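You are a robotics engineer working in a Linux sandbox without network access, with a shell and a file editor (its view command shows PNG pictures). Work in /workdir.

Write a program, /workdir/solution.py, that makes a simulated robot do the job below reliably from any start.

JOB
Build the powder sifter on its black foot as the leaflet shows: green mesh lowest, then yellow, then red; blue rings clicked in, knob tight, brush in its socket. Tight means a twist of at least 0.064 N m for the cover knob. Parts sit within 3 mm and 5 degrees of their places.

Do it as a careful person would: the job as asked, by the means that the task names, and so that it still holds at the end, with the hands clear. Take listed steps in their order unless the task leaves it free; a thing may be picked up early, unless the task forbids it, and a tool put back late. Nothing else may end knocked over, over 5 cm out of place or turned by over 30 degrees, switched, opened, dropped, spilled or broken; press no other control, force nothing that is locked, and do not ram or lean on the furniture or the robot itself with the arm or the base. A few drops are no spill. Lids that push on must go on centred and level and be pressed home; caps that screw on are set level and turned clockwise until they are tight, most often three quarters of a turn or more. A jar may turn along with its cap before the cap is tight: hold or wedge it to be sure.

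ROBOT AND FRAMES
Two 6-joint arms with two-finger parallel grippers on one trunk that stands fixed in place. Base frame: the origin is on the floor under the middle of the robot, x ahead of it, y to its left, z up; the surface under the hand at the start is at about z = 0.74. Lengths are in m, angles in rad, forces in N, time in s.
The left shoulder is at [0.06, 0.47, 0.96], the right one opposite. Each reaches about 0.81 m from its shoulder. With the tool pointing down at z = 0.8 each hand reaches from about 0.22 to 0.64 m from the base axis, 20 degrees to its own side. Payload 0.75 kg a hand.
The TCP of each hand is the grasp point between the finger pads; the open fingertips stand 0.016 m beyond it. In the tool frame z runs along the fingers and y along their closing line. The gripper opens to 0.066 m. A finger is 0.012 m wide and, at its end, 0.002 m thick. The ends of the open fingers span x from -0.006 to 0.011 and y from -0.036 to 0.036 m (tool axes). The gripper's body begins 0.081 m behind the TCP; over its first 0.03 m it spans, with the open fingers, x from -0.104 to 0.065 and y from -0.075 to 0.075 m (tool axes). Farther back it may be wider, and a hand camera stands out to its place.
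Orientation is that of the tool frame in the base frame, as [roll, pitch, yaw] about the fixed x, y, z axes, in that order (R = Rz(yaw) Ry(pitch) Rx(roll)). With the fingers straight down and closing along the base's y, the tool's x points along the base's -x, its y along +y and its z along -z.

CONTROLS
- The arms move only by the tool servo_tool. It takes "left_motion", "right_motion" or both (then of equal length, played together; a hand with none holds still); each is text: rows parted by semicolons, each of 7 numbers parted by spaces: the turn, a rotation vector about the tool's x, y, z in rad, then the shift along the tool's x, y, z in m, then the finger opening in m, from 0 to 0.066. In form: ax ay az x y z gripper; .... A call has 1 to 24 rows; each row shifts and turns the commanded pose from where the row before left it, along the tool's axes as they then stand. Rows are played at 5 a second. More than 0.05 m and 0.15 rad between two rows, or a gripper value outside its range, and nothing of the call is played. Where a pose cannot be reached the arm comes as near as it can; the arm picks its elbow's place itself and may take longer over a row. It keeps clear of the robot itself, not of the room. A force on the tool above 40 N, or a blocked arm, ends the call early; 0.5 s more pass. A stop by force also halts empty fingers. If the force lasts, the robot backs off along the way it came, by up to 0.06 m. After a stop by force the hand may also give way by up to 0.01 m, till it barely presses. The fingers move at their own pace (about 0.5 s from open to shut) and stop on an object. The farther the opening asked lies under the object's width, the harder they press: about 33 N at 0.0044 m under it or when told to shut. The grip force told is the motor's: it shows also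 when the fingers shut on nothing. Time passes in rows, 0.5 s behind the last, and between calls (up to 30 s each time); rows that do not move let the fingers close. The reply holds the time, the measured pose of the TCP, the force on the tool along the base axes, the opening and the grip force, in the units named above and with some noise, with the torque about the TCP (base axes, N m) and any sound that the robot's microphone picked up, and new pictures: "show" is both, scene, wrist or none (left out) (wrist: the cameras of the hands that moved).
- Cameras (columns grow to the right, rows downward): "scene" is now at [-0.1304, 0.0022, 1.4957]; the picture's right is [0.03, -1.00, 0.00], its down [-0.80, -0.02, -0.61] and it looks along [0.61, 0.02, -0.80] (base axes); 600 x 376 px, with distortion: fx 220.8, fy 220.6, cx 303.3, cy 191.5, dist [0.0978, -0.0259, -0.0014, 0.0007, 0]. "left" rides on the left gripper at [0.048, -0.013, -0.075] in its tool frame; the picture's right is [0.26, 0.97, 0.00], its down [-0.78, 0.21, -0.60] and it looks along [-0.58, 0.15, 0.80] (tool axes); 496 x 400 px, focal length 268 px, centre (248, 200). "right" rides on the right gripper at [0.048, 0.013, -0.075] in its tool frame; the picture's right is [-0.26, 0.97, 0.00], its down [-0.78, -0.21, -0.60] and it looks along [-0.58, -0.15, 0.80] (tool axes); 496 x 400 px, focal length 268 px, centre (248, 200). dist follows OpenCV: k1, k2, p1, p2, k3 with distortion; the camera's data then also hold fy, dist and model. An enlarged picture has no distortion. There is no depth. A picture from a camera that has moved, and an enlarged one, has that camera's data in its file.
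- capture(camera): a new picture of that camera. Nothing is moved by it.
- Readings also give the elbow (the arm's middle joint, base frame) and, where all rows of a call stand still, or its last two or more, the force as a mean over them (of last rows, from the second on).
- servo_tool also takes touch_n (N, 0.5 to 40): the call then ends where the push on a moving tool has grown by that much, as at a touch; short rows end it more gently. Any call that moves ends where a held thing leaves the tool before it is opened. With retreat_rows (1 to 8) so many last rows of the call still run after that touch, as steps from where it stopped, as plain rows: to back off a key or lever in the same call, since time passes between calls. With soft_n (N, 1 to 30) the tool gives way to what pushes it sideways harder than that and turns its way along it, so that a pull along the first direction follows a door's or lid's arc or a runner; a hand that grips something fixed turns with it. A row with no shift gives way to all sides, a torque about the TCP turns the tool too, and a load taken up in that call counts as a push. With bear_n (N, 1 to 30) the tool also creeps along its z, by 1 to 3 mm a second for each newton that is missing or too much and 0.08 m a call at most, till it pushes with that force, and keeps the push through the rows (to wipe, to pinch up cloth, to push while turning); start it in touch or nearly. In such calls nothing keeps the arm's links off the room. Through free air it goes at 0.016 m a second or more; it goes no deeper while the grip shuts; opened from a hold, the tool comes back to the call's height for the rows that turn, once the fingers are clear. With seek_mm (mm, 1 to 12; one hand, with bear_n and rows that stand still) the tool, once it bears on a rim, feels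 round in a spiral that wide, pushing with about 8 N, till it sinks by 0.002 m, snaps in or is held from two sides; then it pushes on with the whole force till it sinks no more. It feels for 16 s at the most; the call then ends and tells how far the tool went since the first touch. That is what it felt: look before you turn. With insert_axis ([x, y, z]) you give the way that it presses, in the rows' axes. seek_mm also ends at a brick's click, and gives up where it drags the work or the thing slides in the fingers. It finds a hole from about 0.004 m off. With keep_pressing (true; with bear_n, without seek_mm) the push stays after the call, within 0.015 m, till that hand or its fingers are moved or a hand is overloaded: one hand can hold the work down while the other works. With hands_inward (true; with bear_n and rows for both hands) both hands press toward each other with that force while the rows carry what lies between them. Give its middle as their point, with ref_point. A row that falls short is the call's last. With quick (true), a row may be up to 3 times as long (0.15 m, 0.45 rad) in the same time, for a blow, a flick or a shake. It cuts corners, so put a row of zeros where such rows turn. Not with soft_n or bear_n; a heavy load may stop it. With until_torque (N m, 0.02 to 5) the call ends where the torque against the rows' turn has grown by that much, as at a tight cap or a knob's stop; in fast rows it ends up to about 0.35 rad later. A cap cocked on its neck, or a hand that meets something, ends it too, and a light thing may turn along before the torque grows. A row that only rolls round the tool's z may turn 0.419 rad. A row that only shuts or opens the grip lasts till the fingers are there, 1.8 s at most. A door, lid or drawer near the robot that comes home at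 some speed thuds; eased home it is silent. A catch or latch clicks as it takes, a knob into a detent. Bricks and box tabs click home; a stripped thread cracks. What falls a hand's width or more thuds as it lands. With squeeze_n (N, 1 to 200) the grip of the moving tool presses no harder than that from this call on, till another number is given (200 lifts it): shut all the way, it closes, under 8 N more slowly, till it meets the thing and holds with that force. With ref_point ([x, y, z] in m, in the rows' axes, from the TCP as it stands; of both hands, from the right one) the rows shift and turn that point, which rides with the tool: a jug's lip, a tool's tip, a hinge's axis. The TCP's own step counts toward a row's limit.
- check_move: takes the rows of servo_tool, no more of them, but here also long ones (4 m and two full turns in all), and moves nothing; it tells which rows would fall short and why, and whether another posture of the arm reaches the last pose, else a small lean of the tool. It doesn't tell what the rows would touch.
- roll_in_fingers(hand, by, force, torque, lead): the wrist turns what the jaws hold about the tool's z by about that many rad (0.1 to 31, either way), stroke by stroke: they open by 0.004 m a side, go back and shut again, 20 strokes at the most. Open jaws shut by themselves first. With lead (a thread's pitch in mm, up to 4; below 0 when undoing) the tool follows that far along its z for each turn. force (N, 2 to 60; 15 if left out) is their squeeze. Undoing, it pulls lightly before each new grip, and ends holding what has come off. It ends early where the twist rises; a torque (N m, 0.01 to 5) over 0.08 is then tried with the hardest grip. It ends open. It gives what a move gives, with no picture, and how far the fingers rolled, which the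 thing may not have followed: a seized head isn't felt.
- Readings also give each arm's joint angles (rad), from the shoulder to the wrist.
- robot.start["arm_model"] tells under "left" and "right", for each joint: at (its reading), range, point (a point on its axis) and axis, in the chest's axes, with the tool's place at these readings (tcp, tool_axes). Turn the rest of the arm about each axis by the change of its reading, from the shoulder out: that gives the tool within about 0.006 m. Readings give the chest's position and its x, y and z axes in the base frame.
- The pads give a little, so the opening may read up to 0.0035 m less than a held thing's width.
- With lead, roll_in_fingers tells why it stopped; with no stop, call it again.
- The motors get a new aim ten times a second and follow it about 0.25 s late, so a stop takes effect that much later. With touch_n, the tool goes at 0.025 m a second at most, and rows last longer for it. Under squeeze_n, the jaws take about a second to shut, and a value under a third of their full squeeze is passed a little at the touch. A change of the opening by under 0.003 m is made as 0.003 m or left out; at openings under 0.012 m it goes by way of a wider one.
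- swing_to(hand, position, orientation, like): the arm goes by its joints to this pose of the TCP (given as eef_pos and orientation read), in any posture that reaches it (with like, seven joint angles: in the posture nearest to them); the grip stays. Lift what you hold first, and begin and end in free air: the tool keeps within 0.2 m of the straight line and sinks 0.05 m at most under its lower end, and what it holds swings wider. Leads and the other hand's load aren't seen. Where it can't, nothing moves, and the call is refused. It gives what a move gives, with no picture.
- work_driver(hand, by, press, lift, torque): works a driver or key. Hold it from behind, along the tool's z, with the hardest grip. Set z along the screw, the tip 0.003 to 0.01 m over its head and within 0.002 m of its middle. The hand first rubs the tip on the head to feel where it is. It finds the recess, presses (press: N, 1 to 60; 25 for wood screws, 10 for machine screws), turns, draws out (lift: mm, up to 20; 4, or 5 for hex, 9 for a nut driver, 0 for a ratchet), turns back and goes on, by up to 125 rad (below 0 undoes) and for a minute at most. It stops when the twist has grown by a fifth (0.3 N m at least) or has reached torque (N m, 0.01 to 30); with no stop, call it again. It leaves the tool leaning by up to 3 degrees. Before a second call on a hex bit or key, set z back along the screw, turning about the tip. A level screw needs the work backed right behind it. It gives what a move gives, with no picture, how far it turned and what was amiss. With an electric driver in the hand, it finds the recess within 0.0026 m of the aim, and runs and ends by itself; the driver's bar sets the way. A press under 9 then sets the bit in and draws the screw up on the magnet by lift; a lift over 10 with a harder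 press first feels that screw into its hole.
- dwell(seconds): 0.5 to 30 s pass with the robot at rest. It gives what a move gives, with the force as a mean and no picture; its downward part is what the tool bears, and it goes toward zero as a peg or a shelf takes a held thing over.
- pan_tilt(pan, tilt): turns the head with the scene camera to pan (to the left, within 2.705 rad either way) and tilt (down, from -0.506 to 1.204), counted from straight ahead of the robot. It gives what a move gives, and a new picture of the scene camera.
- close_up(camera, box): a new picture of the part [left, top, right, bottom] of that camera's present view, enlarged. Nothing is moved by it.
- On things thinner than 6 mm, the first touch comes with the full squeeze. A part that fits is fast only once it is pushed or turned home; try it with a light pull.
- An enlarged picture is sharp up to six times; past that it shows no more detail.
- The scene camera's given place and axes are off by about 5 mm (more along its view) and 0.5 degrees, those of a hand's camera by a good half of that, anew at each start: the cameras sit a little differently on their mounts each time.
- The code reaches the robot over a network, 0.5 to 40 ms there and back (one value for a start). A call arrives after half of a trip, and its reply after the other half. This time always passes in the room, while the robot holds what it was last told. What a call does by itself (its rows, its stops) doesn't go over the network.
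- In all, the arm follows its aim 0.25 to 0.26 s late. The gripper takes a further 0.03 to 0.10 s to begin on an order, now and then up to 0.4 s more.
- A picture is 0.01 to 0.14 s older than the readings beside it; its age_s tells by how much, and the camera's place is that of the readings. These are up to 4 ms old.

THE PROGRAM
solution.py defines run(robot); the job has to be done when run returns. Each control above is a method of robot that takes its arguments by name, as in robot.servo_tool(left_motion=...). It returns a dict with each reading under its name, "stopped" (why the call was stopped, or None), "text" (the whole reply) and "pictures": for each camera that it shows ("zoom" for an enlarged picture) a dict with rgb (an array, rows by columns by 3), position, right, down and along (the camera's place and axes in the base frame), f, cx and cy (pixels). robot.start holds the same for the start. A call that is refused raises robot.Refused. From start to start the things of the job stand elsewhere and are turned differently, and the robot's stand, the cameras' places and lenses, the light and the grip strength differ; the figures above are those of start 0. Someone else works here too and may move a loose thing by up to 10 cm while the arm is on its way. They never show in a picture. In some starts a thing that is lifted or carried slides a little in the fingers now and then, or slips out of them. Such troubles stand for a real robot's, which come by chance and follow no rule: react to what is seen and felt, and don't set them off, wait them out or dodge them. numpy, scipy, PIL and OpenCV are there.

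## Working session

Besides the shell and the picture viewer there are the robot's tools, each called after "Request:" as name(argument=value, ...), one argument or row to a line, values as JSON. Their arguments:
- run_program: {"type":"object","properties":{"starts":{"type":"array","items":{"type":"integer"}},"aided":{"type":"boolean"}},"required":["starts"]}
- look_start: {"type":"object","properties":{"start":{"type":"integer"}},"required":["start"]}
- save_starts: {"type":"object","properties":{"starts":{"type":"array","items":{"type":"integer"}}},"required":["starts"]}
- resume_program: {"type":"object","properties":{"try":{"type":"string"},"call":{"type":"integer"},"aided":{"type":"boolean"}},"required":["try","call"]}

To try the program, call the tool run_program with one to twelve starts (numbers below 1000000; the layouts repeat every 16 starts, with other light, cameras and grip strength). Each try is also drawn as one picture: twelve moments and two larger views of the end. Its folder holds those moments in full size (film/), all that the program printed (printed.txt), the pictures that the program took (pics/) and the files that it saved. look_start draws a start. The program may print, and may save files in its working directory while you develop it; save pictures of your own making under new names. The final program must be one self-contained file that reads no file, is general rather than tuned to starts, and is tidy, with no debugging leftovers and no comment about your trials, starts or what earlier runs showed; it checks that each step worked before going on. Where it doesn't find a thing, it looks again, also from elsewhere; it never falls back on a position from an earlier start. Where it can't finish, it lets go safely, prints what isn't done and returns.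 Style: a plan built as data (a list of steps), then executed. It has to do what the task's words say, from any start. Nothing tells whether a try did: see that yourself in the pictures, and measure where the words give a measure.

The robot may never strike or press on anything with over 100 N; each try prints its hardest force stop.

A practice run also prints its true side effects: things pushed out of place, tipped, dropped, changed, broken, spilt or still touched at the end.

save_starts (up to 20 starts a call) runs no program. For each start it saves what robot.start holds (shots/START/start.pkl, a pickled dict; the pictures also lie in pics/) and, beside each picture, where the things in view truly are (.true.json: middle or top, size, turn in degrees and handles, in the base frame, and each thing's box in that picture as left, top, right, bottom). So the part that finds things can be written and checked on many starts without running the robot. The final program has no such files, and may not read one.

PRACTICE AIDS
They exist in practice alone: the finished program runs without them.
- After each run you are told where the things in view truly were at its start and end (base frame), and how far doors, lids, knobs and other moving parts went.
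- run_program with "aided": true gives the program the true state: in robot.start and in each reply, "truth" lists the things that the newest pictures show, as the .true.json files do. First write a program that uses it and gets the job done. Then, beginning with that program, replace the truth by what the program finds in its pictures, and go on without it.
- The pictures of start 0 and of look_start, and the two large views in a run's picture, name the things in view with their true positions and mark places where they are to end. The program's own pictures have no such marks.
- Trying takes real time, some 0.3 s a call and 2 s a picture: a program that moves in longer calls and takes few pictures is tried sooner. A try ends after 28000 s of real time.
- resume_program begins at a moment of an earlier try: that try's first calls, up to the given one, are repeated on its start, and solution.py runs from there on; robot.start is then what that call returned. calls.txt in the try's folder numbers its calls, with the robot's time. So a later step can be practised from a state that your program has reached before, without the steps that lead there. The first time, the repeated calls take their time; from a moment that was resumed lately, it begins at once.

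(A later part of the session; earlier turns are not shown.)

View /workdir/runs/023_start408/film.png

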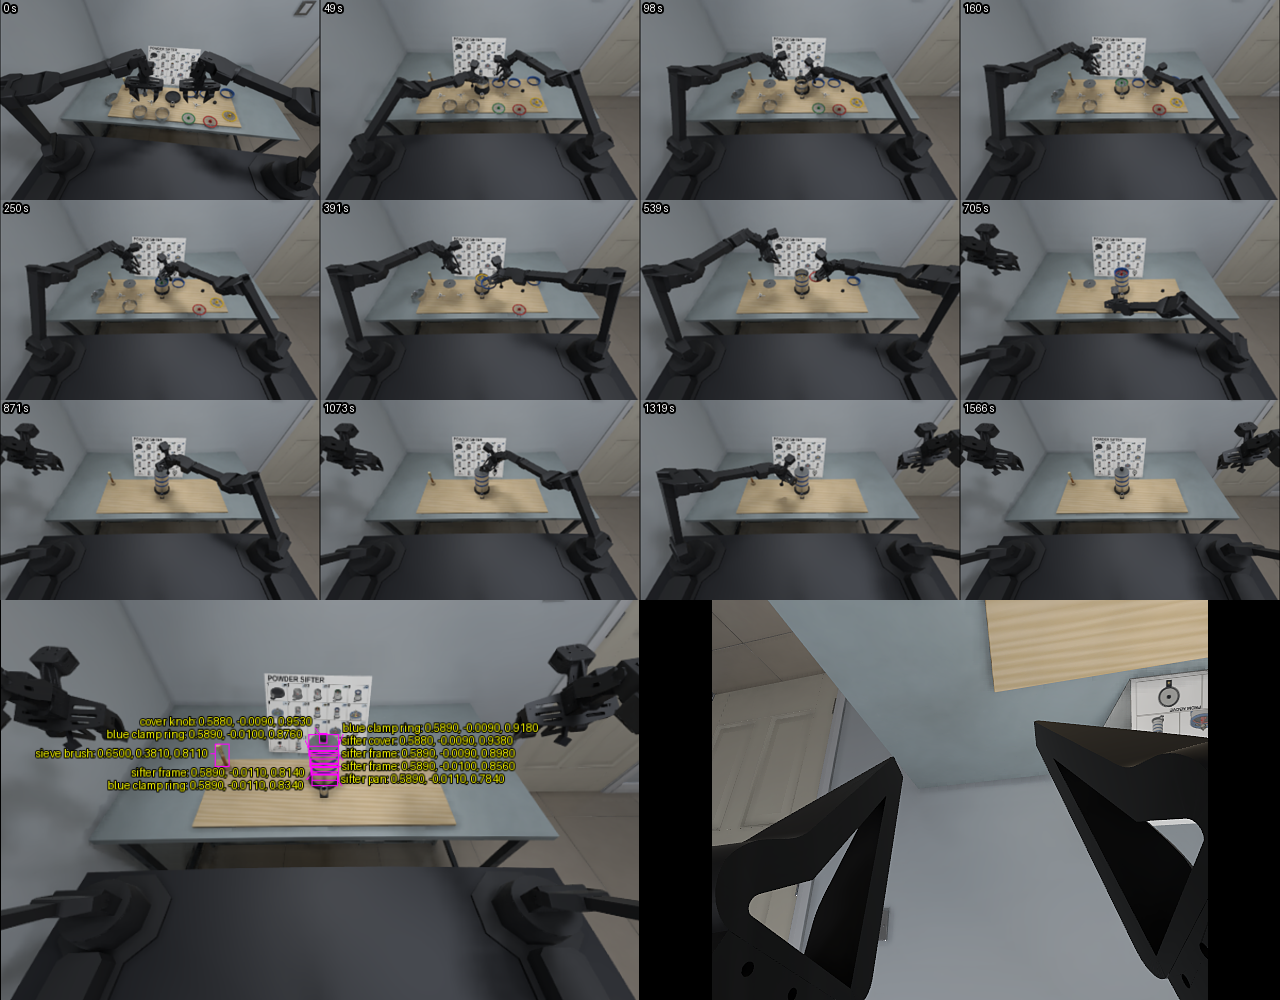

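```bash
cd /workdir; grep -v -e 'fit#' -e ' option ' runs/023_start408/log.txt | awk '/^\[1113 /{f=1} f' | grep -v -e station -e creep -e OFFSET| cut -c1-170 | head -120
```

```text
[1113 1313s]    knob on cover [ 0.2737 -0.1085  1.1272] scores 0.50 0.27
[1113 1313s] SETBACK the knob is not seen on the cover
[1118 1317s] SEATED knob [ 1.4739 -0.5872 -0.9989] [-0.7915 -0.4184] 0.512228650783363
[1128 1325s] stroke right 9 lean 51
[1131 1328s]    knob on cover [ 0.0458  0.4036 -0.1925] scores 0.53 0.44
[1132 1328s]    knob on cover [0.2914 0.4929 0.0772] scores 0.53 0.42
[1136 1332s]    knob on cover [0.553  0.3308 0.4699] scores 0.43 0.39
[1140 1334s]    knob on cover [0.2977 0.3075 0.3213] scores 0.39 0.41
[1144 1337s]    knob on cover [-0.0582  0.0714  0.3655] scores 0.43 0.46
[1146 1338s]    knob on cover [0.6313 0.2973 0.2422] scores 0.48 0.49
[1149 1342s]    knob on cover [0.5035 0.3364 0.4752] scores 0.38 0.35
[1153 1344s]    knob on cover [0.359  0.483  0.3414] scores 0.36 0.45
[1157 1346s]    knob on cover [-0.1859 -0.0473  0.4018] scores 0.44 0.34
[1159 1347s]    knob on cover [0.6683 0.3091 0.4176] scores 0.42 0.48
[1162 1351s]    knob on cover [0.471  0.2517 0.4035] scores 0.42 0.40
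[1166 1353s]    knob on cover [0.3894 0.5183 0.3821] scores 0.37 0.43
[1170 1356s]    knob on cover [-0.0528  0.0011  0.3756] scores 0.42 0.37
[1172 1356s]    knob on cover [0.5692 0.2701 0.4074] scores 0.42 0.45
[1176 1364s]    turned w 24.8 twist 0.175 [ 0.14 -0.08  0.16] [-10.7 -11.6   3.7] lag [-3.4715 -1.2873 -2.7921] [-0.0345  0.767  -0.3017]
[1179 1366s]    knob on cover [ 0.6579 -0.2423  0.2129] scores 0.41 0.46
[1180 1369s] STROKE 1 push 6 height 0.21 twist 0.175 drift [ 1.3243 -0.2117 -0.    ] trim [0. 0. 0.]
[1183 1373s]    turned w 23.8 twist 0.252 [ 0.11 -0.07  0.24] [-5.  -6.4 11.6] lag [-3.6211 -0.3359 -0.9271] [-0.3907  0.8599 -0.0552]
[1186 1375s]    knob on cover [0.519  0.2316 0.1439] scores 0.45 0.44
[1187 1378s] STROKE 2 push 14 height 0.14 twist 0.252 drift [-0.5861 -0.544  -0.    ] trim [-0.4635  0.0741  0.    ]
[1190 1382s]    turned w 23.1 twist 0.305 [ 0.02 -0.06  0.3 ] [-2.3 -3.1 12. ] lag [-3.0082  0.0851 -2.1302] [-0.3725  1.1549 -0.113 ]
[1193 1384s]    knob on cover [ 0.4675 -0.173   0.175 ] scores 0.51 0.39
[1194 1386s] STROKE 3 push 14 height 0.18 twist 0.305 drift [-1.498 -0.175 -0.   ] trim [-0.2584  0.2645  0.    ]
[1197 1391s]    turned w 23.3 twist 0.283 [ 0.09 -0.1   0.27] [-4.9 -5.6 12.2] lag [-1.0775 -0.0629 -1.4885] [-0.1787  1.2435  0.1316]
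[1200 1393s]    knob on cover [ 0.5467 -0.0962  0.1473] scores 0.45 0.46
[1201 1395s] STROKE 4 push 14 height 0.15 twist 0.283 drift [-0.2207 -1.6339 -0.    ] trim [0.2659 0.3257 0.    ]
[1204 1400s]    turned w 23.3 twist 0.308 [ 0.17 -0.22  0.28] [-6.6 -7.5 11.7] lag [-2.6684  2.5888 -2.2149] [-0.3318  1.0079 -0.026 ]
[1207 1402s]    knob on cover [0.7628 0.3963 0.1113] scores 0.44 0.47
[1208 1404s] STROKE 5 push 14 height 0.11 twist 0.308 drift [-0.3658  3.0996 -0.    ] trim [0.3432 0.8976 0.    ]
[1211 1409s]    turned w 23.5 twist 0.289 [ 0.15 -0.13  0.27] [-5.1 -5.3 11.5] lag [-5.0292 -2.834  -1.8265] [-0.0236  1.0138  0.3555]
[1214 1410s]    knob on cover [-0.014   0.1229  0.1844] scores 0.45 0.43
[1215 1413s] STROKE 6 push 14 height 0.18 twist 0.289 drift [ 1.8422  0.6892 -0.    ] trim [ 0.4712 -0.1873  0.    ]
[1218 1418s]    turned w 23.5 twist 0.255 [ 0.19 -0.06  0.24] [-4.8 -6.1 10.9] lag [-5.6872 -2.5327 -2.2171] [-0.231   1.29   -0.0065]
[1221 1419s]    knob on cover [ 0.331  -0.167   0.1571] scores 0.49 0.39
[1222 1422s] STROKE 7 push 14 height 0.16 twist 0.255 drift [ 1.6084 -1.442  -0.    ] trim [-0.1736 -0.4285  0.    ]
[1225 1426s]    turned w 23.5 twist 0.247 [ 0.16 -0.09  0.23] [-4.8 -5.5 11.4] lag [-5.4057  1.8902 -3.0299] [-0.3179  1.0925  0.1439]
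[1228 1428s]    knob on cover [ 0.7005 -0.0378  0.1118] scores 0.44 0.46
[1229 1431s] STROKE 8 push 14 height 0.11 twist 0.247 drift [ 0.9621  1.4353 -0.    ] trim [-0.7365  0.0762  0.    ]
[1232 1435s]    turned w 23.5 twist 0.269 [ 0.18 -0.1   0.25] [-3.7 -6.  10.7] lag [-5.8492 -2.0679 -1.5056] [-0.1937  1.1444  0.1878]
[1235 1437s]    knob on cover [0.7355 0.3603 0.1014] scores 0.41 0.46
[1236 1440s] STROKE 9 push 14 height 0.10 twist 0.269 drift [ 0.7906  1.4699 -0.    ] trim [-1.0732 -0.4261  0.    ]
[1243 1447s]    knob on cover [0.7796 0.2842 0.1383] scores 0.44 0.48
[1243 1447s] CENTRE drift [ 0.2544 -1.5577 -0.    ] trim [-0.3953 -0.7349  0.    ]
[1251 1458s]    knob on cover [0.7577 0.2695 0.1782] scores 0.52 0.46
[1251 1458s] CENTRE drift [-1.2485  0.6134 -0.    ] trim [-0.5988  0.5112  0.    ]
[1259 1468s]    knob on cover [0.7423 0.2359 0.128 ] scores 0.47 0.48
[1259 1468s] CENTRE drift [-1.2998 -0.1103 -0.    ] trim [0.1503 0.1432 0.    ]
[1267 1479s]    knob on cover [0.715  0.2414 0.1652] scores 0.45 0.48
[1267 1479s] CENTRE drift [-0.1261 -0.8055 -0.    ] trim [0.9302 0.2094 0.    ]
[1275 1489s]    knob on cover [0.7809 0.1957 0.1435] scores 0.48 0.49
[1275 1489s] CENTRE drift [-1.2738  0.9739 -0.    ] trim [0.9932 0.6121 0.    ]
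[1289 1504s] stroke right 9 lean 51
[1292 1507s]    knob on cover [-0.0195  0.2672  1.1001] scores 0.50 0.28
[1292 1507s] SETBACK the knob is not seen on the cover
[1297 1511s] SEATED knob [ 0.7129 -0.4546 -0.8389] [-0.1329  0.0434] 0.584158727648994
[1307 1518s] stroke right 9 lean 51
[1310 1521s]    knob on cover [0.0648 0.1483 1.0604] scores 0.51 0.28
[1310 1521s] SETBACK the knob is not seen on the cover
[1315 1525s] SEATED knob [-0.8825  0.5129 -1.6521] [ 0.0021 -0.0386] 0.5900733323677577
[1325 1533s] stroke right 9 lean 51
[1328 1535s]    knob on cover [-0.0722  0.3158  1.0061] scores 0.53 0.28
[1328 1535s] SETBACK the knob is not seen on the cover
[1333 1539s] SEATED knob [ 0.9692 -0.6795 -0.7444] [ 0.3105 -0.1974] 0.5945537949152975
[1343 1547s] stroke right 9 lean 51
[1346 1550s]    knob on cover [0.1228 0.1072 1.084 ] scores 0.50 0.25
[1346 1550s] SETBACK the knob is not seen on the cover
[1351 1554s] SEATED knob [ 0.6668 -0.4461 -0.8115] [-0.0531  0.0905] 0.5879176511828514
[1361 1561s] stroke right 9 lean 51
[1364 1564s]    knob on cover [ 0.0738 -0.2632  1.2037] scores 0.53 0.27
[1364 1564s] SETBACK the knob is not seen on the cover
[1365 1566s] real time 3668
```

```bash
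cd /workdir/dev; cat src/d_arm.py
```

```text
# -------------------------------------------------------------------- arms

class Kinematics:
    """An arm with a waist, a shoulder, an elbow and a wrist of three crossing axes."""
    FLANGE = np.array([[0.0, 0, 1], [0, 1, 0], [-1, 0, 0]])

    def __init__(self, model, chest):
        at, points = np.array(model['at']), np.array(model['point']) + chest
        self.shoulder, elbow, wrist = points[[1, 3, 5]]
        self.upper, self.fore = norm(elbow - self.shoulder), norm(wrist - elbow)
        self.tool = norm(np.array(model['tcp']) + chest - wrist)
        self.sense = np.sign(model['axis'][0][2])
        forward = heading(self.sense * at[0])
        self.crank = np.arctan2((elbow - self.shoulder) @ forward, (elbow - self.shoulder)[2]) - at[1]
        self.limits = np.delete(np.array(model['range']), 2, axis=0)

    def forward(self, q):
        waist = about(2, self.sense * q[0])
        fore = waist @ about(1, q[1] + q[2] - np.pi / 2)
        R = fore @ about(0, self.sense * q[3]) @ about(1, q[4]) @ about(0, self.sense * q[5]) @ self.FLANGE
        elbow = self.shoulder + self.upper * (waist @ about(1, q[1] + self.crank))[:, 2]
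        return Pose(elbow + self.fore * fore[:, 0] + self.tool * R[:, 2], R)

    def stretch(self, pose):
        """How much farther the wrist could be from the shoulder."""
        return self.upper + self.fore - norm(pose.p - self.tool * pose.axis - self.shoulder)

    def joints(self, pose, near=None):
        """Joint angles for the pose, with the forearm rolled least or most like near; None if there are none."""
        line = pose.p - self.tool * pose.axis - self.shoulder
        length = norm(line)
        if not 0.1 < length < self.upper + self.fore:
            return None
        drop = np.arctan2(norm(line[:2]), line[2])
        upper = drop - np.arccos((self.upper ** 2 + length ** 2 - self.fore ** 2) / (2 * self.upper * length))
        fore = drop + np.arccos((self.fore ** 2 + length ** 2 - self.upper ** 2) / (2 * self.fore * length))
        m = (about(2, azimuth_of(line)) @ about(1, fore - np.pi / 2)).T @ pose.R @ self.FLANGE.T
        roll, pitch, spin = np.arctan2(m[1, 0], -m[2, 0]), np.arccos(np.clip(m[0, 0], -1, 1)), np.arctan2(m[0, 1], m[0, 2])
        if abs(wrap(roll - (0 if near is None else self.sense * near[3]))) > np.pi / 2:
            roll, pitch, spin = wrap(roll + np.pi), -pitch, wrap(spin + np.pi)
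        q = np.array([self.sense * azimuth_of(line), upper - self.crank, fore - upper + self.crank,
                      self.sense * roll, pitch, self.sense * spin])
        return q if np.all((q > self.limits[:, 0] + 0.03) & (q < self.limits[:, 1] - 0.03)) else None


class Arm:
    """One arm.  It keeps track of its aim, the commanded pose, which the soft joints trail."""
    SLACK = np.array([0.014, 0.045, 0.03, 0.03, 0.03, 0.03])   # joint travel that outruns friction and play
    FRICTION = np.array([0.005, 0.028, 0.018, 0.01, 0.01, 0.01])  # travel of the aim before a joint turns back
    STIFFNESS = np.array([100, 400, 330, 30, 55, 30])           # N m for each rad that a joint trails

    def __init__(self, rig, side):
        self.rig, self.side = rig, side
        self.model = Kinematics(rig.reading['arm_model'][side], np.array(rig.reading['chest position']))
        self.aim = None
        self.opening = WIDE
        self.backwards = np.array([1, -1, -1, 1, 1, 1])     # how the joints turn against a descent
        self.mount = self.pose.inverse() * View(rig.reading['pictures'][side]).pose     # of its camera

    def read(self, name):
        return np.array(self.rig.reading['%s_%s' % (self.side, name)])

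    @property
    def pose(self):
        return Pose(self.read('eef_pos'), Rotation.from_euler('xyz', self.read('orientation')).as_matrix())

    @property
    def joints(self):
        return np.delete(self.read('joint angles'), 2)

    @property
    def width(self):
        return float(self.read('width'))

    def solve(self, pose):
        """Joint angles for the pose in the arm's present posture."""
        q = self.model.joints(pose, self.joints)
        if q is None:
            raise Setback('the %s arm does not reach' % self.side)
        return q

    def against_sag(self, pose):
        """The aim at which the arm comes to rest at about this pose."""
        q = self.model.joints(pose)
        if q is None:
            raise Setback('out of reach')
        return self.model.forward(q - self.sag(q))

    def sag(self, q):
        upper, fore = np.sin(q[1] + self.model.crank), np.sin(q[1] + q[2])
        pose = self.model.forward(q)
        tool = pose.axis @ heading(self.model.sense * q[0])
        return np.array([0, 0.0075 * upper + 0.005 * fore + 0.002 * tool, 0.012 * fore + 0.004 * tool, 0, 0.008 * tool, 0])

    def swing(self, aim, near=None, halvings=2):
        """Goes by the joints to the aim, through free air; by halves if the whole way is refused."""
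        q = self.model.joints(aim, near)
        if q is None:
            raise Setback('out of reach')
        try:
            stopped = self.rig.call('swing_to', hand=self.side, position=aim.p.tolist(),
                                    orientation=Rotation.from_matrix(aim.R).as_euler('xyz').tolist(),
                                    like=np.insert(q, 2, 0).tolist())
        except Refusal:
            if not halvings:
                raise
            for stop in ((self.joints + q) / 2, q):
                self.swing(self.model.forward(stop), stop, halvings - 1)
            return
        self.aim = self.pose if stopped else aim
        record_arm(self, 'swing')  #DBG
        if stopped:
            raise Setback('the %s arm was stopped on its way' % self.side)

    def rows(self, aims, opening=None):
        """The rows that take the aim through these aims."""
        self.opening = self.opening if opening is None else opening
        steps = [start.inverse() * end for start, end in zip([self.aim] + aims, aims)]
        self.aim = aims[-1]
        return '; '.join(' '.join('%.6f' % v for v in (*rotvec(step.R), *step.p, self.opening)) for step in steps)

    def follow(self, aims, opening=None, **options):
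        """Plays one row for each aim; tells whether it ended early."""
        return any(self.rig.move({self: aims[first:first + 24]}, opening, **options) for first in range(0, len(aims), 24))

    def pressing(self, aim, force):
        """The aim at which fingertips that just touch at the given one press straight down with the force."""
        q = self.solve(aim)
        levers = np.array([self.model.forward(q + 1e-4 * e).out(TIP)[2] - aim.out(TIP)[2] for e in np.eye(6)]) / 1e-4
        return self.model.forward(q - force * levers / self.STIFFNESS)

    def line(self, start, end, step=0.04):
        count = max(norm(end.p - start.p) / step, norm(rotvec(start.R.T @ end.R)) / 0.13, 1)
        return [start.towards(end, share) for share in np.linspace(0, 1, int(np.ceil(count - 1e-6)) + 1)[1:]]

    def glide(self, *aims, step=0.04, opening=None, **options):
        """Goes in straight lines through the aims."""
        path = []
        for start, end in zip((self.aim,) + aims, aims):
            path += self.line(start, end, step)
        if self.follow(path, opening, **options):
            raise Setback('the %s arm was stopped on its way' % self.side)

    def come_down_to(self, aim, up=UP, opening=None):
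        """Ends at the aim with every joint having last turned as it does in a descent.

        Friction and play then always lie on the same side, so that small changes of the aim
        are followed exactly, and so is a further descent.
        """
        now, q = self.solve(self.aim), self.solve(aim)
        rise = self.solve(aim.shifted(0.01 * up)) - q
        self.backwards = np.where(abs(rise) > 0.001, np.sign(rise), self.backwards)
        back = q + self.backwards * self.SLACK
        back[1] = q[1] - self.SLACK[1]
        while (self.model.forward(back).p - aim.p) @ up < 0.02 and back[1] > q[1] - 0.12:
            back[1] -= 0.005
        lifted = self.model.forward(np.where(np.arange(6) == 1, max(back[1], now[1] - 0.03), now))
        high = self.model.forward(back)
        path = self.line(self.aim, lifted, 0.03) + self.line(lifted, high, 0.02) + [high]
        path += [self.model.forward(back + share * (q - back)) for share in (0.14, 0.32, 0.48, 0.61, 0.72, 0.81, 0.88, 0.94, 0.98, 1)]
        if self.follow(path, opening):
            raise Setback('the %s arm was stopped on its way' % self.side)

    def rise(self, by):
        """Goes straight up after a descent: the aim first takes up the friction of each joint."""
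        q = self.solve(self.aim)
        taut = self.model.forward(q + np.clip((self.solve(self.aim.shifted(0.01 * unit(by))) - q) / 0.002, -1, 1) * self.FRICTION)
        self.glide(taut, taut.shifted(by), step=0.012)

    def back_off(self):
        """Lifts the hand straight up or, where that fails, by the shoulder alone."""
        try:
            self.solve(self.aim.shifted(0.05 * UP))
            self.rise(0.04 * UP)
        except Setback:
            q = self.joints - self.sag(self.joints) + [0, -0.1, 0.02, 0, 0, 0]
            self.swing(self.model.forward(q), q)

    def grip(self, opening, rows=3, **options):
        return self.follow([self.aim] * rows, opening, **options)


class Rig:
    """The robot: its newest readings, its arms and its cameras."""

    def __init__(self, robot):
        self.robot = robot
        self.reading = dict(robot.start)
        self.arms = {side: Arm(self, side) for side in OTHER}
        self.cameras = dict(robot.start['pictures'])
        self.tilts = cycle([0.9, 0.88, 0.92])   # of the head, so that no look is the same as the last
        self.snaps = 0      # how many have been heard

    def call(self, control, **arguments):
        """Uses a control and returns why it was stopped, if it was."""
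        try:
            reply = getattr(self.robot, control)(**arguments)
        except self.robot.Refused as refusal:
            raise Refusal('%s was refused: %s' % (control, refusal))
        self.reading.update(reply)
        self.cameras.update(reply['pictures'])
        self.snaps += 'snap' in reply['text']
        return reply['stopped']

    def move(self, paths, opening=None, **options):
        """Plays the aims of one or both arms together; returns why that ended early, if it did."""
        before = {arm: (arm.aim, arm.opening) for arm in paths}
        try:
            stopped = self.call('servo_tool', **options,
                                **{arm.side + '_motion': arm.rows(aims, opening) for arm, aims in paths.items()})
        except Setback:
            for arm in paths:
                arm.aim, arm.opening = before[arm]
            raise
        for arm in paths:
            record_arm(arm, 'servo')  #DBG
            if stopped:
                arm.aim = arm.pose
        return stopped

    def placed(self, camera, view, anchor):
        """Gives a hand camera's view its measured mount, the anchor's correction and the fingers as blinds."""
        arm = self.arms.get(camera)
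        if arm:
            tool = anchor * arm.pose
            view.pose = tool * arm.mount
            view.blinds = [(NOTHING.in_fingers(HERE, arm.width), tool)]
        return view

    def look(self, camera, points=None, anchor=HERE):
        """A new picture, enlarged to just hold the points if there are any."""
        whole = self.placed(camera, View(self.cameras[camera]), anchor)
        zoom = 1.0
        if points is not None:
            pixels = np.clip(whole.project(np.asarray(points)), 0, whole.size)
            zoom = min(1 / max((np.ptp(pixels, axis=0) / whole.size).max(), 1e-3), 6.0)
        if zoom < 1.15:
            self.call('capture', camera=camera)
        else:
            half = whole.size / zoom / 2
            middle = np.clip((pixels.min(0) + pixels.max(0)) / 2, half, whole.size - half)
            self.call('close_up', camera=camera, box=np.concatenate([middle - half, middle + half]).round(1).tolist())
        view = self.placed(camera, View(self.cameras[camera if zoom < 1.15 else 'zoom']), anchor)
        record_view(self, camera, view)  #DBG
        return view

    def panorama(self):
        """The whole work area, put together from enlarged pictures of the scene camera."""
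        self.call('pan_tilt', pan=0.0, tilt=next(self.tilts))
        picture = dict(self.cameras['scene'], rgb=np.zeros((720, 2200, 3), np.uint8), f=1150, fy=1150, cx=1100, cy=330,
                       dist=np.zeros(5))
        whole = View(picture)
        for left in range(0, 2200, 550):
            for top in (0, 360):
                tile = self.look('scene', [whole.on_level((left + u, top + v), TABLE) for u in (-6, 556) for v in (-6, 366)])
                scale = whole.f / tile.f
                warp = np.column_stack([np.diag(scale), whole.centre - scale * tile.centre - (left, top)])
                whole.rgb[top:top + 360, left:left + 550] = cv2.warpAffine(
                    tile.rgb, warp, (550, 360), flags=cv2.INTER_CUBIC, borderMode=cv2.BORDER_REPLICATE)
        record_view(self, 'scene', whole)  #DBG
        return whole

    def measure_mount(self, arm):
        """Corrects the place of a hand's camera by where it sees its own fingertips."""
        view = self.look(arm.side, around(arm.pose, 0.045, -0.012, 0.022))
        view.blinds = []
        found = fit(fingertips(arm.width), arm.pose, [view], 2.5 * MM, 0.2 * DEG)
        log('mount', arm.side, arm.pose.into(found.pose.p) * 1e3, found.score)  #DBG
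        if found.score > 0.45:
            arm.mount = found.pose.inverse() * view.pose


def around(pose, radius, low=0.0, high=0.0):
    """Points that enclose a cylinder about the pose's axis."""
    return pose.out([radius * heading(a) + z * UP for a in np.arange(12) * np.pi / 6 for z in (low, high)])
```

```bash
cd /workdir/dev; cat t32.py; cat dbg.py; grep -e 'fit#' ../runs/023_start408/log.txt | grep -e '^\[1113 ' -e '^\[1131 ' -e '^\[1292 ' -e '^\[710 ' | cut -c1-220
```

```text
"""overlay of the best fit of each shape per view, also for in-hand fits: t32.py RUN views [cols] [k]"""
from lib import *
run=sys.argv[1]; rec=load(run)
S={s.name:s for s in (FOOT,SOCKET,PAN,FRAME,RING,MESH,SWEEPER,COVER,KNOB,BRUSH)}
ims=[]
for i in map(int,sys.argv[2].split(',')):
    v=getview(run,rec,i); fits=[f for f in rec['fits'] if f['view']==i]; items=[]
    for name in sorted(set(f['shape'] for f in fits)):
        f=max([f for f in fits if f['shape']==name],key=lambda f:f['score']); p=Pose(*f['pose'])
        print(i,v.camera,name,p.p,'%.2f'%f['score'])
        if norm(p.p)<0.05:
            lean=float(sys.argv[5])*DEG; p=Pose(*rec['views'][i]['tool'])*Grasp(S[name],0,lean,0).tool.inverse()*p
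        items.append((S[name],p))
    ims.append(draw(v,items,k=float(sys.argv[4]) if len(sys.argv)>4 else 1.4,label='v%d'%i,gamma=0.7))
sheet(ims,int(sys.argv[3]) if len(sys.argv)>3 else 2)

import pickle, time
np.set_printoptions(precision=4, suppress=True, linewidth=220)
REC = dict(views=[], fits=[], arm=[], calls=[])
STATE = dict(n=0, t=0, on=False, truth={})
def log(*a):
    if STATE['on']:
        with open('log.txt', 'a') as f:
            print('[%d %.0fs]' % (STATE['n'], STATE['t']), *a, file=f)
def pp(p): return (p.p.copy(), p.R.copy())
def record_view(rig, camera, view):
    if not STATE['on']: return
    view.id = len(REC['views'])
    cv2.imwrite('v%03d.png' % view.id, view.rgb[..., ::-1])
    REC['views'].append(dict(camera=camera, call=STATE['n'], pose=pp(view.pose), f=view.f, centre=view.centre, dist=view.dist,
        arms={s: (pp(a.pose), a.joints, a.width) for s, a in rig.arms.items()}, truth=rig.reading.get('truth')))
    if view.blinds: REC['views'][-1]['tool'] = pp(view.blinds[0][1])
def record_fit(shape, guess, view, shift, tilt, hiders, r):
    if not STATE['on']: return
    REC['fits'].append(dict(shape=shape.name, guess=pp(guess), view=getattr(view, 'id', -1), shift=shift, tilt=tilt, hiders=[(s.name, pp(p)) for s, p in hiders], pose=pp(r.pose), score=r.score))
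    log('   fit#%d v%d %s' % (len(REC['fits']) - 1, getattr(view, 'id', -1), shape.name), 'p', np.round(r.pose.p, 4), 'd', np.round((r.pose.p - guess.p) * 1e3, 1), 'ax', np.round(r.pose.axis[:2] / DEG, 1), 'sc %.2f n %d' % (r.score, r.count), 'err %.2f %.2f' % (norm(r.error[:3]) * 1e3, norm(r.error[3:]) / DEG))
def record_arm(arm, kind):
    if not STATE['on']: return
    REC['arm'].append(dict(side=arm.side, kind=kind, call=STATE['n'], aim=pp(arm.aim), qa=arm.model.joints(arm.aim, arm.joints), q=arm.joints, pose=pp(arm.pose), force=arm.read('wrist_force'), torque=arm.read('ft_torque'), width=arm.width, stopped=arm.rig.reading['stopped']))
class Spy:
    def __init__(s, robot):
        s._r = robot; s.start = robot.start; s.Refused = robot.Refused; STATE['on'] = True
    def __getattr__(s, name):
        def f(**k):
            STATE['n'] += 1
            try: r = getattr(s._r, name)(**k)
            except s.Refused as e:
                log('REFUSED', name, e); raise
            STATE['t'] = r.get('t', STATE['t'])
            extra = [l for l in r['text'].split('\n') if l and not l.startswith(('t:', 'left_', 'right_', 'chest', 'head pan', 'stops so far')) and 'joints allow' not in l]
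            if extra and name not in ('capture', 'close_up'): log('   TEXT', name, extra)
            for o in r.get('truth') or []: pass
            REC['calls'].append((name, k, {a: b for a, b in r.items() if a not in ('pictures', 'text')}))
            return r
        return f
def dump():
    pickle.dump(REC, open('rec.pkl', 'wb'))
def spied(main):
    def run(robot):
        t = time.time()
        try: main(Spy(robot))
        except Exception:
            import traceback; log(traceback.format_exc()); print(traceback.format_exc()[-120:])
        finally:
            log('real time %.0f' % (time.time() - t)); dump()
    return run
[710 863s]    fit#599 v267 cover p [ 0.5881 -0.0087  0.9281] d [-0.8 -0.6  0.8] ax [ 3.4 -5.3] sc 0.54 n 96 err 0.60 0.39
[710 863s]    fit#600 v267 cover p [ 0.5881 -0.0088  0.9281] d [-11.1   0.4  -9.3] ax [ 3.4 -5.3] sc 0.53 n 96 err 0.61 0.39
[710 863s]    fit#601 v267 cover p [ 0.5888 -0.0086  0.9279] d [-13.9   8.3  -6.4] ax [ 3.8 -5.4] sc 0.49 n 95 err 0.86 0.58
[710 863s]    fit#602 v267 knob p [ 0.5897 -0.011   0.9566] d [-0.1  0.4 -0.3] ax [ 3.4 -5.3] sc 0.43 n 85 err 0.53 0.14
[710 863s]    fit#603 v267 knob p [ 0.5892 -0.0105  0.9509] d [-0.2  0.4 -0.1] ax [ 3.4 -5.3] sc 0.20 n 85 err 0.60 0.14
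[710 863s]    fit#604 v267 knob p [ 0.5897 -0.0109  0.9565] d [0.1 0.2 2.6] ax [ 3.4 -5.3] sc 0.43 n 85 err 0.53 0.14
[1113 1313s]    fit#837 v352 cover p [ 0.5885 -0.0117  0.9277] d [-1.9 -0.7  1.3] ax [ 1.7 -6.2] sc 0.50 n 95 err 0.71 0.46
[1113 1313s]    fit#838 v352 cover p [ 0.5911 -0.0103  0.9273] d [-5.8  2.1 -4.9] ax [ 3.3 -5.6] sc 0.50 n 96 err 0.68 0.51
[1113 1313s]    fit#839 v352 cover p [ 0.5955 -0.0051  0.9256] d [ -1.6  -0.9 -14. ] ax [ 4.1 -3.2] sc 0.47 n 90 err 1.08 0.59
[1113 1313s]    fit#840 v352 knob p [ 0.5895 -0.0151  0.9541] d [ 0.1 -0.2 -2.4] ax [ 1.7 -6.2] sc 0.23 n 86 err 0.61 0.14
[1113 1313s]    fit#841 v352 knob p [ 0.5895 -0.0144  0.9516] d [ 0.3 -0.2  1.1] ax [ 1.7 -6.2] sc 0.27 n 86 err 0.57 0.14
[1113 1313s]    fit#842 v352 knob p [ 0.5894 -0.0147  0.9518] d [ 0.1 -0.1 -1.8] ax [ 1.7 -6.2] sc 0.27 n 86 err 0.57 0.14
[1131 1328s]    fit#865 v362 cover p [ 0.5885 -0.0118  0.9276] d [-1.3 -1.7  1. ] ax [ 1.7 -6.2] sc 0.51 n 97 err 0.65 0.45
[1131 1328s]    fit#866 v362 cover p [ 0.591  -0.0104  0.9274] d [-6.   2.  -4.9] ax [ 3.4 -5.4] sc 0.47 n 99 err 0.77 0.63
[1131 1328s]    fit#867 v362 cover p [ 0.591  -0.0103  0.9274] d [ -5.7  -7.  -12.6] ax [ 3.5 -5.2] sc 0.53 n 96 err 0.71 0.59
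[1131 1328s]    fit#868 v362 knob p [ 0.5926 -0.0126  0.9556] d [-0.1  0.4 -0.6] ax [ 3.5 -5.2] sc 0.21 n 84 err 0.59 0.14
[1131 1328s]    fit#869 v362 knob p [ 0.5924 -0.012   0.9501] d [ 0.   0.4 -0.2] ax [ 3.5 -5.2] sc 0.44 n 84 err 0.54 0.14
[1131 1328s]    fit#870 v362 knob p [ 0.5924 -0.0121  0.9502] d [-0.2  0.6 -3. ] ax [ 3.5 -5.2] sc 0.44 n 84 err 0.54 0.14
[1292 1507s]    fit#968 v396 cover p [ 0.5851 -0.0122  0.928 ] d [-4.2 -3.1  1. ] ax [ 1.6 -6.3] sc 0.50 n 97 err 0.72 0.46
[1292 1507s]    fit#969 v396 cover p [ 0.5852 -0.0121  0.9279] d [-10.6  -0.6  -3.9] ax [ 1.6 -6.3] sc 0.50 n 97 err 0.73 0.47
[1292 1507s]    fit#970 v396 cover p [ 0.6101 -0.0301  0.9345] d [ 3.4 -5.4  2.5] ax [  1. -10.] sc 0.24 n 164 err 0.51 0.47
[1292 1507s]    fit#971 v396 knob p [ 0.5861 -0.0157  0.9531] d [ 0.2 -0.4 -3.7] ax [ 1.6 -6.3] sc 0.25 n 87 err 0.59 0.14
[1292 1507s]    fit#972 v396 knob p [ 0.5858 -0.0145  0.952 ] d [0.  0.1 1.1] ax [ 1.6 -6.3] sc 0.28 n 87 err 0.57 0.14
[1292 1507s]    fit#973 v396 knob p [ 0.5856 -0.0147  0.9521] d [-0.2  0.3 -1.7] ax [ 1.6 -6.3] sc 0.28 n 87 err 0.57 0.14
```

```bash
cd /workdir/dev; cat src/c_vision.py
```

```text
# ------------------------------------------------------------------ vision

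class View:
    """A picture with its camera, whose x runs right, y down and z along the line of sight."""

    def __init__(self, picture):
        self.rgb = picture['rgb']
        self.size = np.array(self.rgb.shape[1::-1])
        axes = np.column_stack([picture[k] for k in ('right', 'down', 'along')])
        self.pose = Pose(picture['position'], Rotation.from_matrix(axes).as_matrix())
        self.f = np.array([picture['f'], picture.get('fy', picture['f'])])
        self.centre = np.array([picture['cx'], picture['cy']]) - 0.5
        self.dist = np.array(picture.get('dist', np.zeros(5)), float)
        self.blinds = []

    @cached_property
    def tones(self):
        """The picture in square-root brightness, which evens out the grain."""
        return cv2.GaussianBlur(np.sqrt(self.rgb.astype(np.float32) / 255), (0, 0), 0.7)

    @cached_property
    def grain(self):
        return np.percentile(np.linalg.norm(self.tones[::3, 2:] - self.tones[::3, :-2], axis=-1), 40) / 2

    def within(self, frame):
        """The same view, with its places told in another frame."""
        view, change = copy.copy(self), frame.inverse()
        view.pose, view.blinds = change * self.pose, [(shape, change * pose) for shape, pose in self.blinds]
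        return view

    def project(self, points):
        local = self.pose.into(points)
        xy = local[..., :2] / np.maximum(local[..., 2:], 1e-3)
        if self.dist.any():
            k1, k2, p1, p2, k3 = self.dist
            x, y = xy[..., 0], xy[..., 1]
            r2 = np.minimum(x * x + y * y, 2.6)
            gain = 1 + r2 * (k1 + r2 * (k2 + r2 * k3))
            xy = np.stack([x * gain + 2 * p1 * x * y + p2 * (r2 + 2 * x * x),
                           y * gain + p1 * (r2 + 2 * y * y) + 2 * p2 * x * y], -1)
        return xy * self.f + self.centre

    def on_level(self, pixel, z):
        """The point at height z that shows at the pixel; for pictures with no distortion."""
        ray = self.pose.R @ np.append((np.asarray(pixel) - self.centre) / self.f, 1.0)
        return self.pose.p + ray * (z - self.pose.p[2]) / ray[2]

    def scale(self, point):
        """Pixels for each metre at the point."""
        return self.f[0] / max(self.pose.into(point)[2], 0.03)

    def holds(self, pixels, margin=2):
        return np.all((pixels >= margin) & (pixels <= self.size - 1 - margin), axis=-1)


def sample(image, pixels):
    """Values of the image at any array of fractional pixels."""
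    flat = pixels.reshape(-1, 2).astype(np.float32)
    padded = np.concatenate([flat, np.zeros((-len(flat) % 1024, 2), np.float32)]).reshape(-1, 1024, 2)
    values = cv2.remap(image, padded, None, cv2.INTER_LINEAR, borderMode=cv2.BORDER_REPLICATE)
    return values.reshape((-1,) + image.shape[2:])[:len(flat)].reshape(pixels.shape[:-1] + image.shape[2:])


def hidden_by(shape, pose, points, eye):
    """Which of the points the shape hides from the eye."""
    start, eye = pose.into(points), pose.into(eye)
    ray = unit(eye - start)
    rise = np.where(abs(ray[:, 2]) < 1e-6, 1e-6, ray[:, 2])
    a = (ray[:, :2] ** 2).sum(1) + 1e-12
    b = (ray[:, :2] * start[:, :2]).sum(1)
    c = (start[:, :2] ** 2).sum(1)
    hidden = np.zeros(len(points), bool)
    for inner, outer, low, high in shape.tubes + np.array([0.25, -0.25, 0.15, -0.15]) * MM:
        ends = np.sort([(low - start[:, 2]) / rise, (high - start[:, 2]) / rise], axis=0)
        first, last = np.maximum(ends[0], 0.6 * MM), ends[1]
        nearest, at_first, at_last = (a * t * t + 2 * b * t + c
                                      for t in (np.clip(-b / a, first, np.maximum(first, last)), first, last))
        hidden |= (last > first) & (nearest < outer ** 2) & (np.maximum(at_first, at_last) > inner ** 2)
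    for faces in shape.hulls:
        at_start, at_eye = start @ faces[:, :3].T + faces[:, 3], faces[:, :3] @ eye + faces[:, 3]
        crossing = at_start / (at_start - at_eye + 1e-12)
        hidden |= (np.where(at_start > at_eye, crossing, 0).max(1, initial=0)
                   < np.where(at_start > at_eye, 1, crossing).min(1, initial=1))
    return hidden


def outline(shape, pose, view, hiders=(), anywhere=False):
    """Points on the edges that the view shows of the shape: places, directions, edge numbers."""
    spacing = max(5.0 / view.scale(pose.p), 0.35 * MM)
    points, ways, numbers = [], [], []
    for number, (r, z) in enumerate(shape.rims):
        angle = np.linspace(0, 2 * np.pi, int(np.clip(2 * np.pi * r / spacing, 16, 130)), endpoint=False)
        cos, sin = np.cos(angle), np.sin(angle)
        points.append(np.column_stack([r * cos, r * sin, z + 0 * cos]))
        ways.append(np.column_stack([-sin, cos, 0 * cos]))
        numbers.append(np.full(len(angle), number))
    eye = pose.into(view.pose.p)
    for number, (r, low, high) in enumerate(shape.walls, len(shape.rims)):
        if norm(eye[:2]) > 1.1 * r:
            z = np.linspace(low, high, int(np.clip((high - low) / spacing, 2, 24)) + 2)[1:-1]
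            for side in (-1, 1):
                points.append(r * heading(azimuth_of(eye) + side * np.arccos(r / norm(eye[:2]))) + z[:, None] * UP)
                ways.append(np.tile(UP, (len(z), 1)))
                numbers.append(np.full(len(z), number))
    for start, end in shape.lines:
        points.append(np.linspace(start, end, int(np.clip(norm(end - start) / spacing, 4, 30)) + 2)[1:-1])
        ways.append(np.tile(unit(end - start), (len(points[-1]), 1)))
        numbers.append(np.full(len(points[-1]), -1))
    points, ways, numbers = pose.out(np.vstack(points)), np.vstack(ways) @ pose.R.T, np.concatenate(numbers)
    pixels = view.project(points)
    seen = (view.holds(pixels, 3) | anywhere) & (view.pose.into(points)[:, 2] > 0.015)
    for body, place in [(shape, pose), *hiders, *(() if anywhere else view.blinds)]:
        seen &= ~hidden_by(body, place, points, view.pose.p)
    return points[seen], ways[seen], numbers[seen]


class EdgeSearch:
    """The edges found across a shape's outline, and how a change of pose would shift that outline.

    A change is five numbers: a shift, and turns about the base's x and y through the shape's middle.
    """
    KEPT = 6

    def __init__(self, shape, pose, views, hiders, spread):
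        self.middle = pose.raised(shape.middle).p
        self.reach = 4.0
        scans = [self.scan(shape, pose, view, hiders, spread) for view in views]
        self.slopes, self.found, self.strength = (np.vstack(rows) for rows in zip(*scans))

    def scan(self, shape, pose, view, hiders, spread):
        points, ways, numbers = outline(shape, pose, view, hiders)
        if len(points) < 15:
            raise Setback('the %s is out of sight' % shape.name)
        pixels = view.project(points)
        along = unit(view.project(points + 1e-5 * ways) - pixels)
        across = np.column_stack([along[:, 1], -along[:, 0]])
        self.numbers, self.pixels, self.across = numbers, pixels, across  #DBG
        pull = np.column_stack([((view.project(points + 1e-5 * e) - pixels) * across).sum(1) / 1e-5 for e in np.eye(3)])
        slopes = np.hstack([pull, np.cross(points - self.middle, pull)[:, :2]])
        reach = np.ceil(np.clip(2.2 * np.percentile(np.linalg.norm(slopes * spread, axis=1), 75), 4, 70))
        self.reach = max(self.reach, reach)
        steps = np.arange(-reach - 1, reach + 1.1, 0.5)
        lines = pixels[:, None] + steps[:, None] * across[:, None]
        strips = np.stack([sample(view.tones, lines + t * along[:, None]) for t in (-2.4, -0.8, 0.8, 2.4)])
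        rises = strips[:, :, 2:] - strips[:, :, :-2]
        mean = rises.mean(0)
        power = np.linalg.norm(mean, axis=-1)
        clutter = np.linalg.norm(rises - mean, axis=-1).mean(0)
        peak = (power[:, 1:-1] > power[:, :-2]) & (power[:, 1:-1] >= power[:, 2:]) & view.holds(lines[:, 2:-2])
        floor = max(min(2.0 * np.percentile(power, 40), 5.0 * view.grain), 0.003)
        clean = np.maximum(power - 0.7 * clutter - 0.4 * floor, 0)[:, 1:-1]
        strength = np.where(peak, clean / (clean + 1.5 * floor), 0)
        best = np.argsort(-strength, axis=1)[:, :self.KEPT]
        before, at, after = (np.take_along_axis(power, best + k, 1) for k in range(3))
        between = np.clip((before - after) / np.minimum(before - 2 * at + after, -1e-9), -1, 1)
        return slopes, steps[best + 2] + 0.25 * between, np.take_along_axis(strength, best, 1)

    def agreement(self, changes, blur):
        """For each change and point, the support by the best edge and the pixels that are missing to it."""
        gaps = self.found - (changes @ self.slopes.T)[..., None]
        support = self.strength * np.exp(-0.5 * (gaps / blur) ** 2)
        best = support.argmax(-1)[..., None]
        return np.take_along_axis(support, best, -1)[..., 0], np.take_along_axis(gaps, best, -1)[..., 0]

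    def screen(self, changes, blur):
        """The summed support of very many changes, by table."""
        steps = np.arange(-self.reach - 2, self.reach + 2)
        table = (self.strength[..., None] * np.exp(-0.5 * ((self.found[..., None] - steps) / blur) ** 2)).max(1)
        every = slice(None, None, max(1, len(table) // 220))
        index = np.clip(np.rint(changes @ self.slopes[every].T - steps[0]), 0, len(steps) - 1).astype(int)
        return table[every][np.arange(index.shape[1]), index].sum(1)

    def settle(self, changes, blurs, wanted, spread):
        """Draws each change to the edges near it, and weakly to the wanted change."""
        for blur in blurs:
            weights, gaps = self.agreement(changes, blur)
            weights = weights / (2.0 * blur) ** 2
            normal = (weights[:, None, :] * self.slopes.T) @ self.slopes + np.diag(spread ** -2.0)
            pulls = (weights * gaps) @ self.slopes + (wanted - changes) / spread ** 2
            changes = changes + np.linalg.solve(normal, pulls[..., None])[..., 0]
        return changes, normal


def likely_places(shape, guess, view, reach, count, hiders=()):
    """Poses shifted across the line of sight, by up to reach, at which the outline best meets edges."""
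    points, ways, _ = outline(shape, guess, view, hiders, anywhere=True)
    middle = guess.raised(shape.middle).p
    shrink = min(1.0, 1 / (view.scale(middle) * max(0.6 * MM, shape.radius / 45)))
    small = cv2.GaussianBlur(cv2.resize(view.tones, None, fx=shrink, fy=shrink, interpolation=cv2.INTER_AREA), (0, 0), 0.7)
    gx, gy = cv2.Sobel(small, cv2.CV_32F, 1, 0, ksize=1), cv2.Sobel(small, cv2.CV_32F, 0, 1, ksize=1)
    xx, xy, yy = (gx * gx).sum(-1), (gx * gy).sum(-1), (gy * gy).sum(-1)
    norming = xx + yy + 9 * max(np.median(xx + yy), 1e-5)
    span = int(np.ceil(reach * view.scale(middle) * shrink))
    pixels = (view.project(points) + 0.5) * shrink - 0.5
    along = unit(view.project(points + 1e-5 * ways) - view.project(points))
    pad = span + 1
    first, second = (np.pad(cv2.GaussianBlur(field / norming, (0, 0), 0.8), 2 * pad) for field in (yy - xx, -2 * xy))
    votes = np.zeros((2 * span + 1,) * 2, np.float32)
    for (u, v), (a, b) in zip(np.rint(pixels).astype(int), along):
        if -pad < u < small.shape[1] + pad - 1 and -pad < v < small.shape[0] + pad - 1:
            window = np.s_[v + 2 * pad - span:v + 2 * pad + span + 1, u + 2 * pad - span:u + 2 * pad + span + 1]
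            votes += (a * a - b * b) * first[window] + 2 * a * b * second[window]
    tops = np.argwhere(votes == cv2.dilate(votes, np.ones((9, 9), np.uint8)))
    tops = tops[np.argsort(-votes[tuple(tops.T)])[:count]]
    sight = unit(middle - view.pose.p)
    places = []
    for v, u in (tops - span) / shrink:
        shift = view.pose.R @ np.array([u, v, 0]) / view.scale(middle)
        places.append(guess.shifted(shift - sight * (shift @ sight)))
    return places


class Fit:
    """A fitted pose with the share of its outline that edges bear out and its likely error."""

    def __init__(self, pose, score, count, error):
        self.pose, self.score, self.count, self.error = pose, score, count, error


def fit(shape, guess, views, shift, tilt, hiders=()):
    """Finds the shape in the views near the guess, which may be off by about that shift and tilt."""
    spread = np.concatenate([np.broadcast_to(shift, 3), np.broadcast_to(tilt, 2)]).astype(float)
    random = np.random.default_rng(0)
    first = guess.raised(shape.middle).p
    pose, tolerance = guess, spread
    for round_number in range(4):
        search = EdgeSearch(shape, pose, views, hiders, tolerance)
        wanted = np.concatenate([first - search.middle, swing_between(pose.axis, guess.axis)[:2]])
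        changes, coarse = np.zeros((1, 5)), 1.0
        if round_number < 2:
            coarse = max(search.reach / 14, 1.2)
            changes = random.normal(size=(9000, 5)) * tolerance * random.uniform(0.4, 1.15, (9000, 1))
            changes = changes[np.argsort(-search.screen(changes, coarse))[:48]]
            changes[-1] = 0
        changes, normals = search.settle(changes, np.geomspace(coarse * 1.2, 0.6, 10), wanted, spread)
        support = search.agreement(changes, 0.8)[0]
        best = np.argmax(support.sum(1) - 0.6 * (((changes - wanted) / spread) ** 2).sum(1))
        pose = pose.turned(np.append(changes[best, 3:], 0), search.middle).shifted(changes[best, :3])
        tolerance = np.minimum(spread, np.array([2 * MM] * 3 + [2 * DEG] * 2)) * (1.0 if round_number == 0 else 0.15)
    error = np.sqrt(np.diag(np.linalg.inv(normals[best])))
    result = Fit(pose, float(support[best].mean()), support.shape[1], error)
    result.search = search  #DBG
    record_fit(shape, guess, views[-1], shift, tilt, hiders, result)  #DBG
    return result


def fits_from(guesses, shape, view, shift, tilt, hiders):
    """The fits from those of the guesses that the view shows."""
    fits = []
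    for guess in guesses:
        try:
            fits.append(fit(shape, guess, [view], shift, tilt, hiders))
        except Setback:
            continue
    return fits


def find(shape, guess, view, reach, tilt, hiders=()):
    """As fit, for a guess that may be far off."""
    sight = abs(unit(guess.raised(shape.middle).p - view.pose.p))
    shift = min(0.25 * shape.radius, 4 * MM) + sight * min(0.4 * reach, 5 * MM)
    fits = fits_from(likely_places(shape, guess, view, reach, 3), shape, view, shift, tilt, hiders)
    if not fits:
        raise Setback('the %s is out of sight' % shape.name)
    return max(fits, key=lambda found: found.score * np.sqrt(found.count))
```

```bash
cd /workdir/dev; python t32.py 023_start408 352,362,396,267 2 1.6
```

```text
352 right cover [ 0.5885 -0.0117  0.9277] 0.50
352 right knob [ 0.5895 -0.0144  0.9516] 0.27
362 right cover [ 0.591  -0.0103  0.9274] 0.53
362 right knob [ 0.5924 -0.012   0.9501] 0.44
396 right cover [ 0.5851 -0.0122  0.928 ] 0.50
396 right knob [ 0.5858 -0.0145  0.952 ] 0.28
267 right cover [ 0.5881 -0.0087  0.9281] 0.54
267 right knob [ 0.5897 -0.0109  0.9565] 0.43
```

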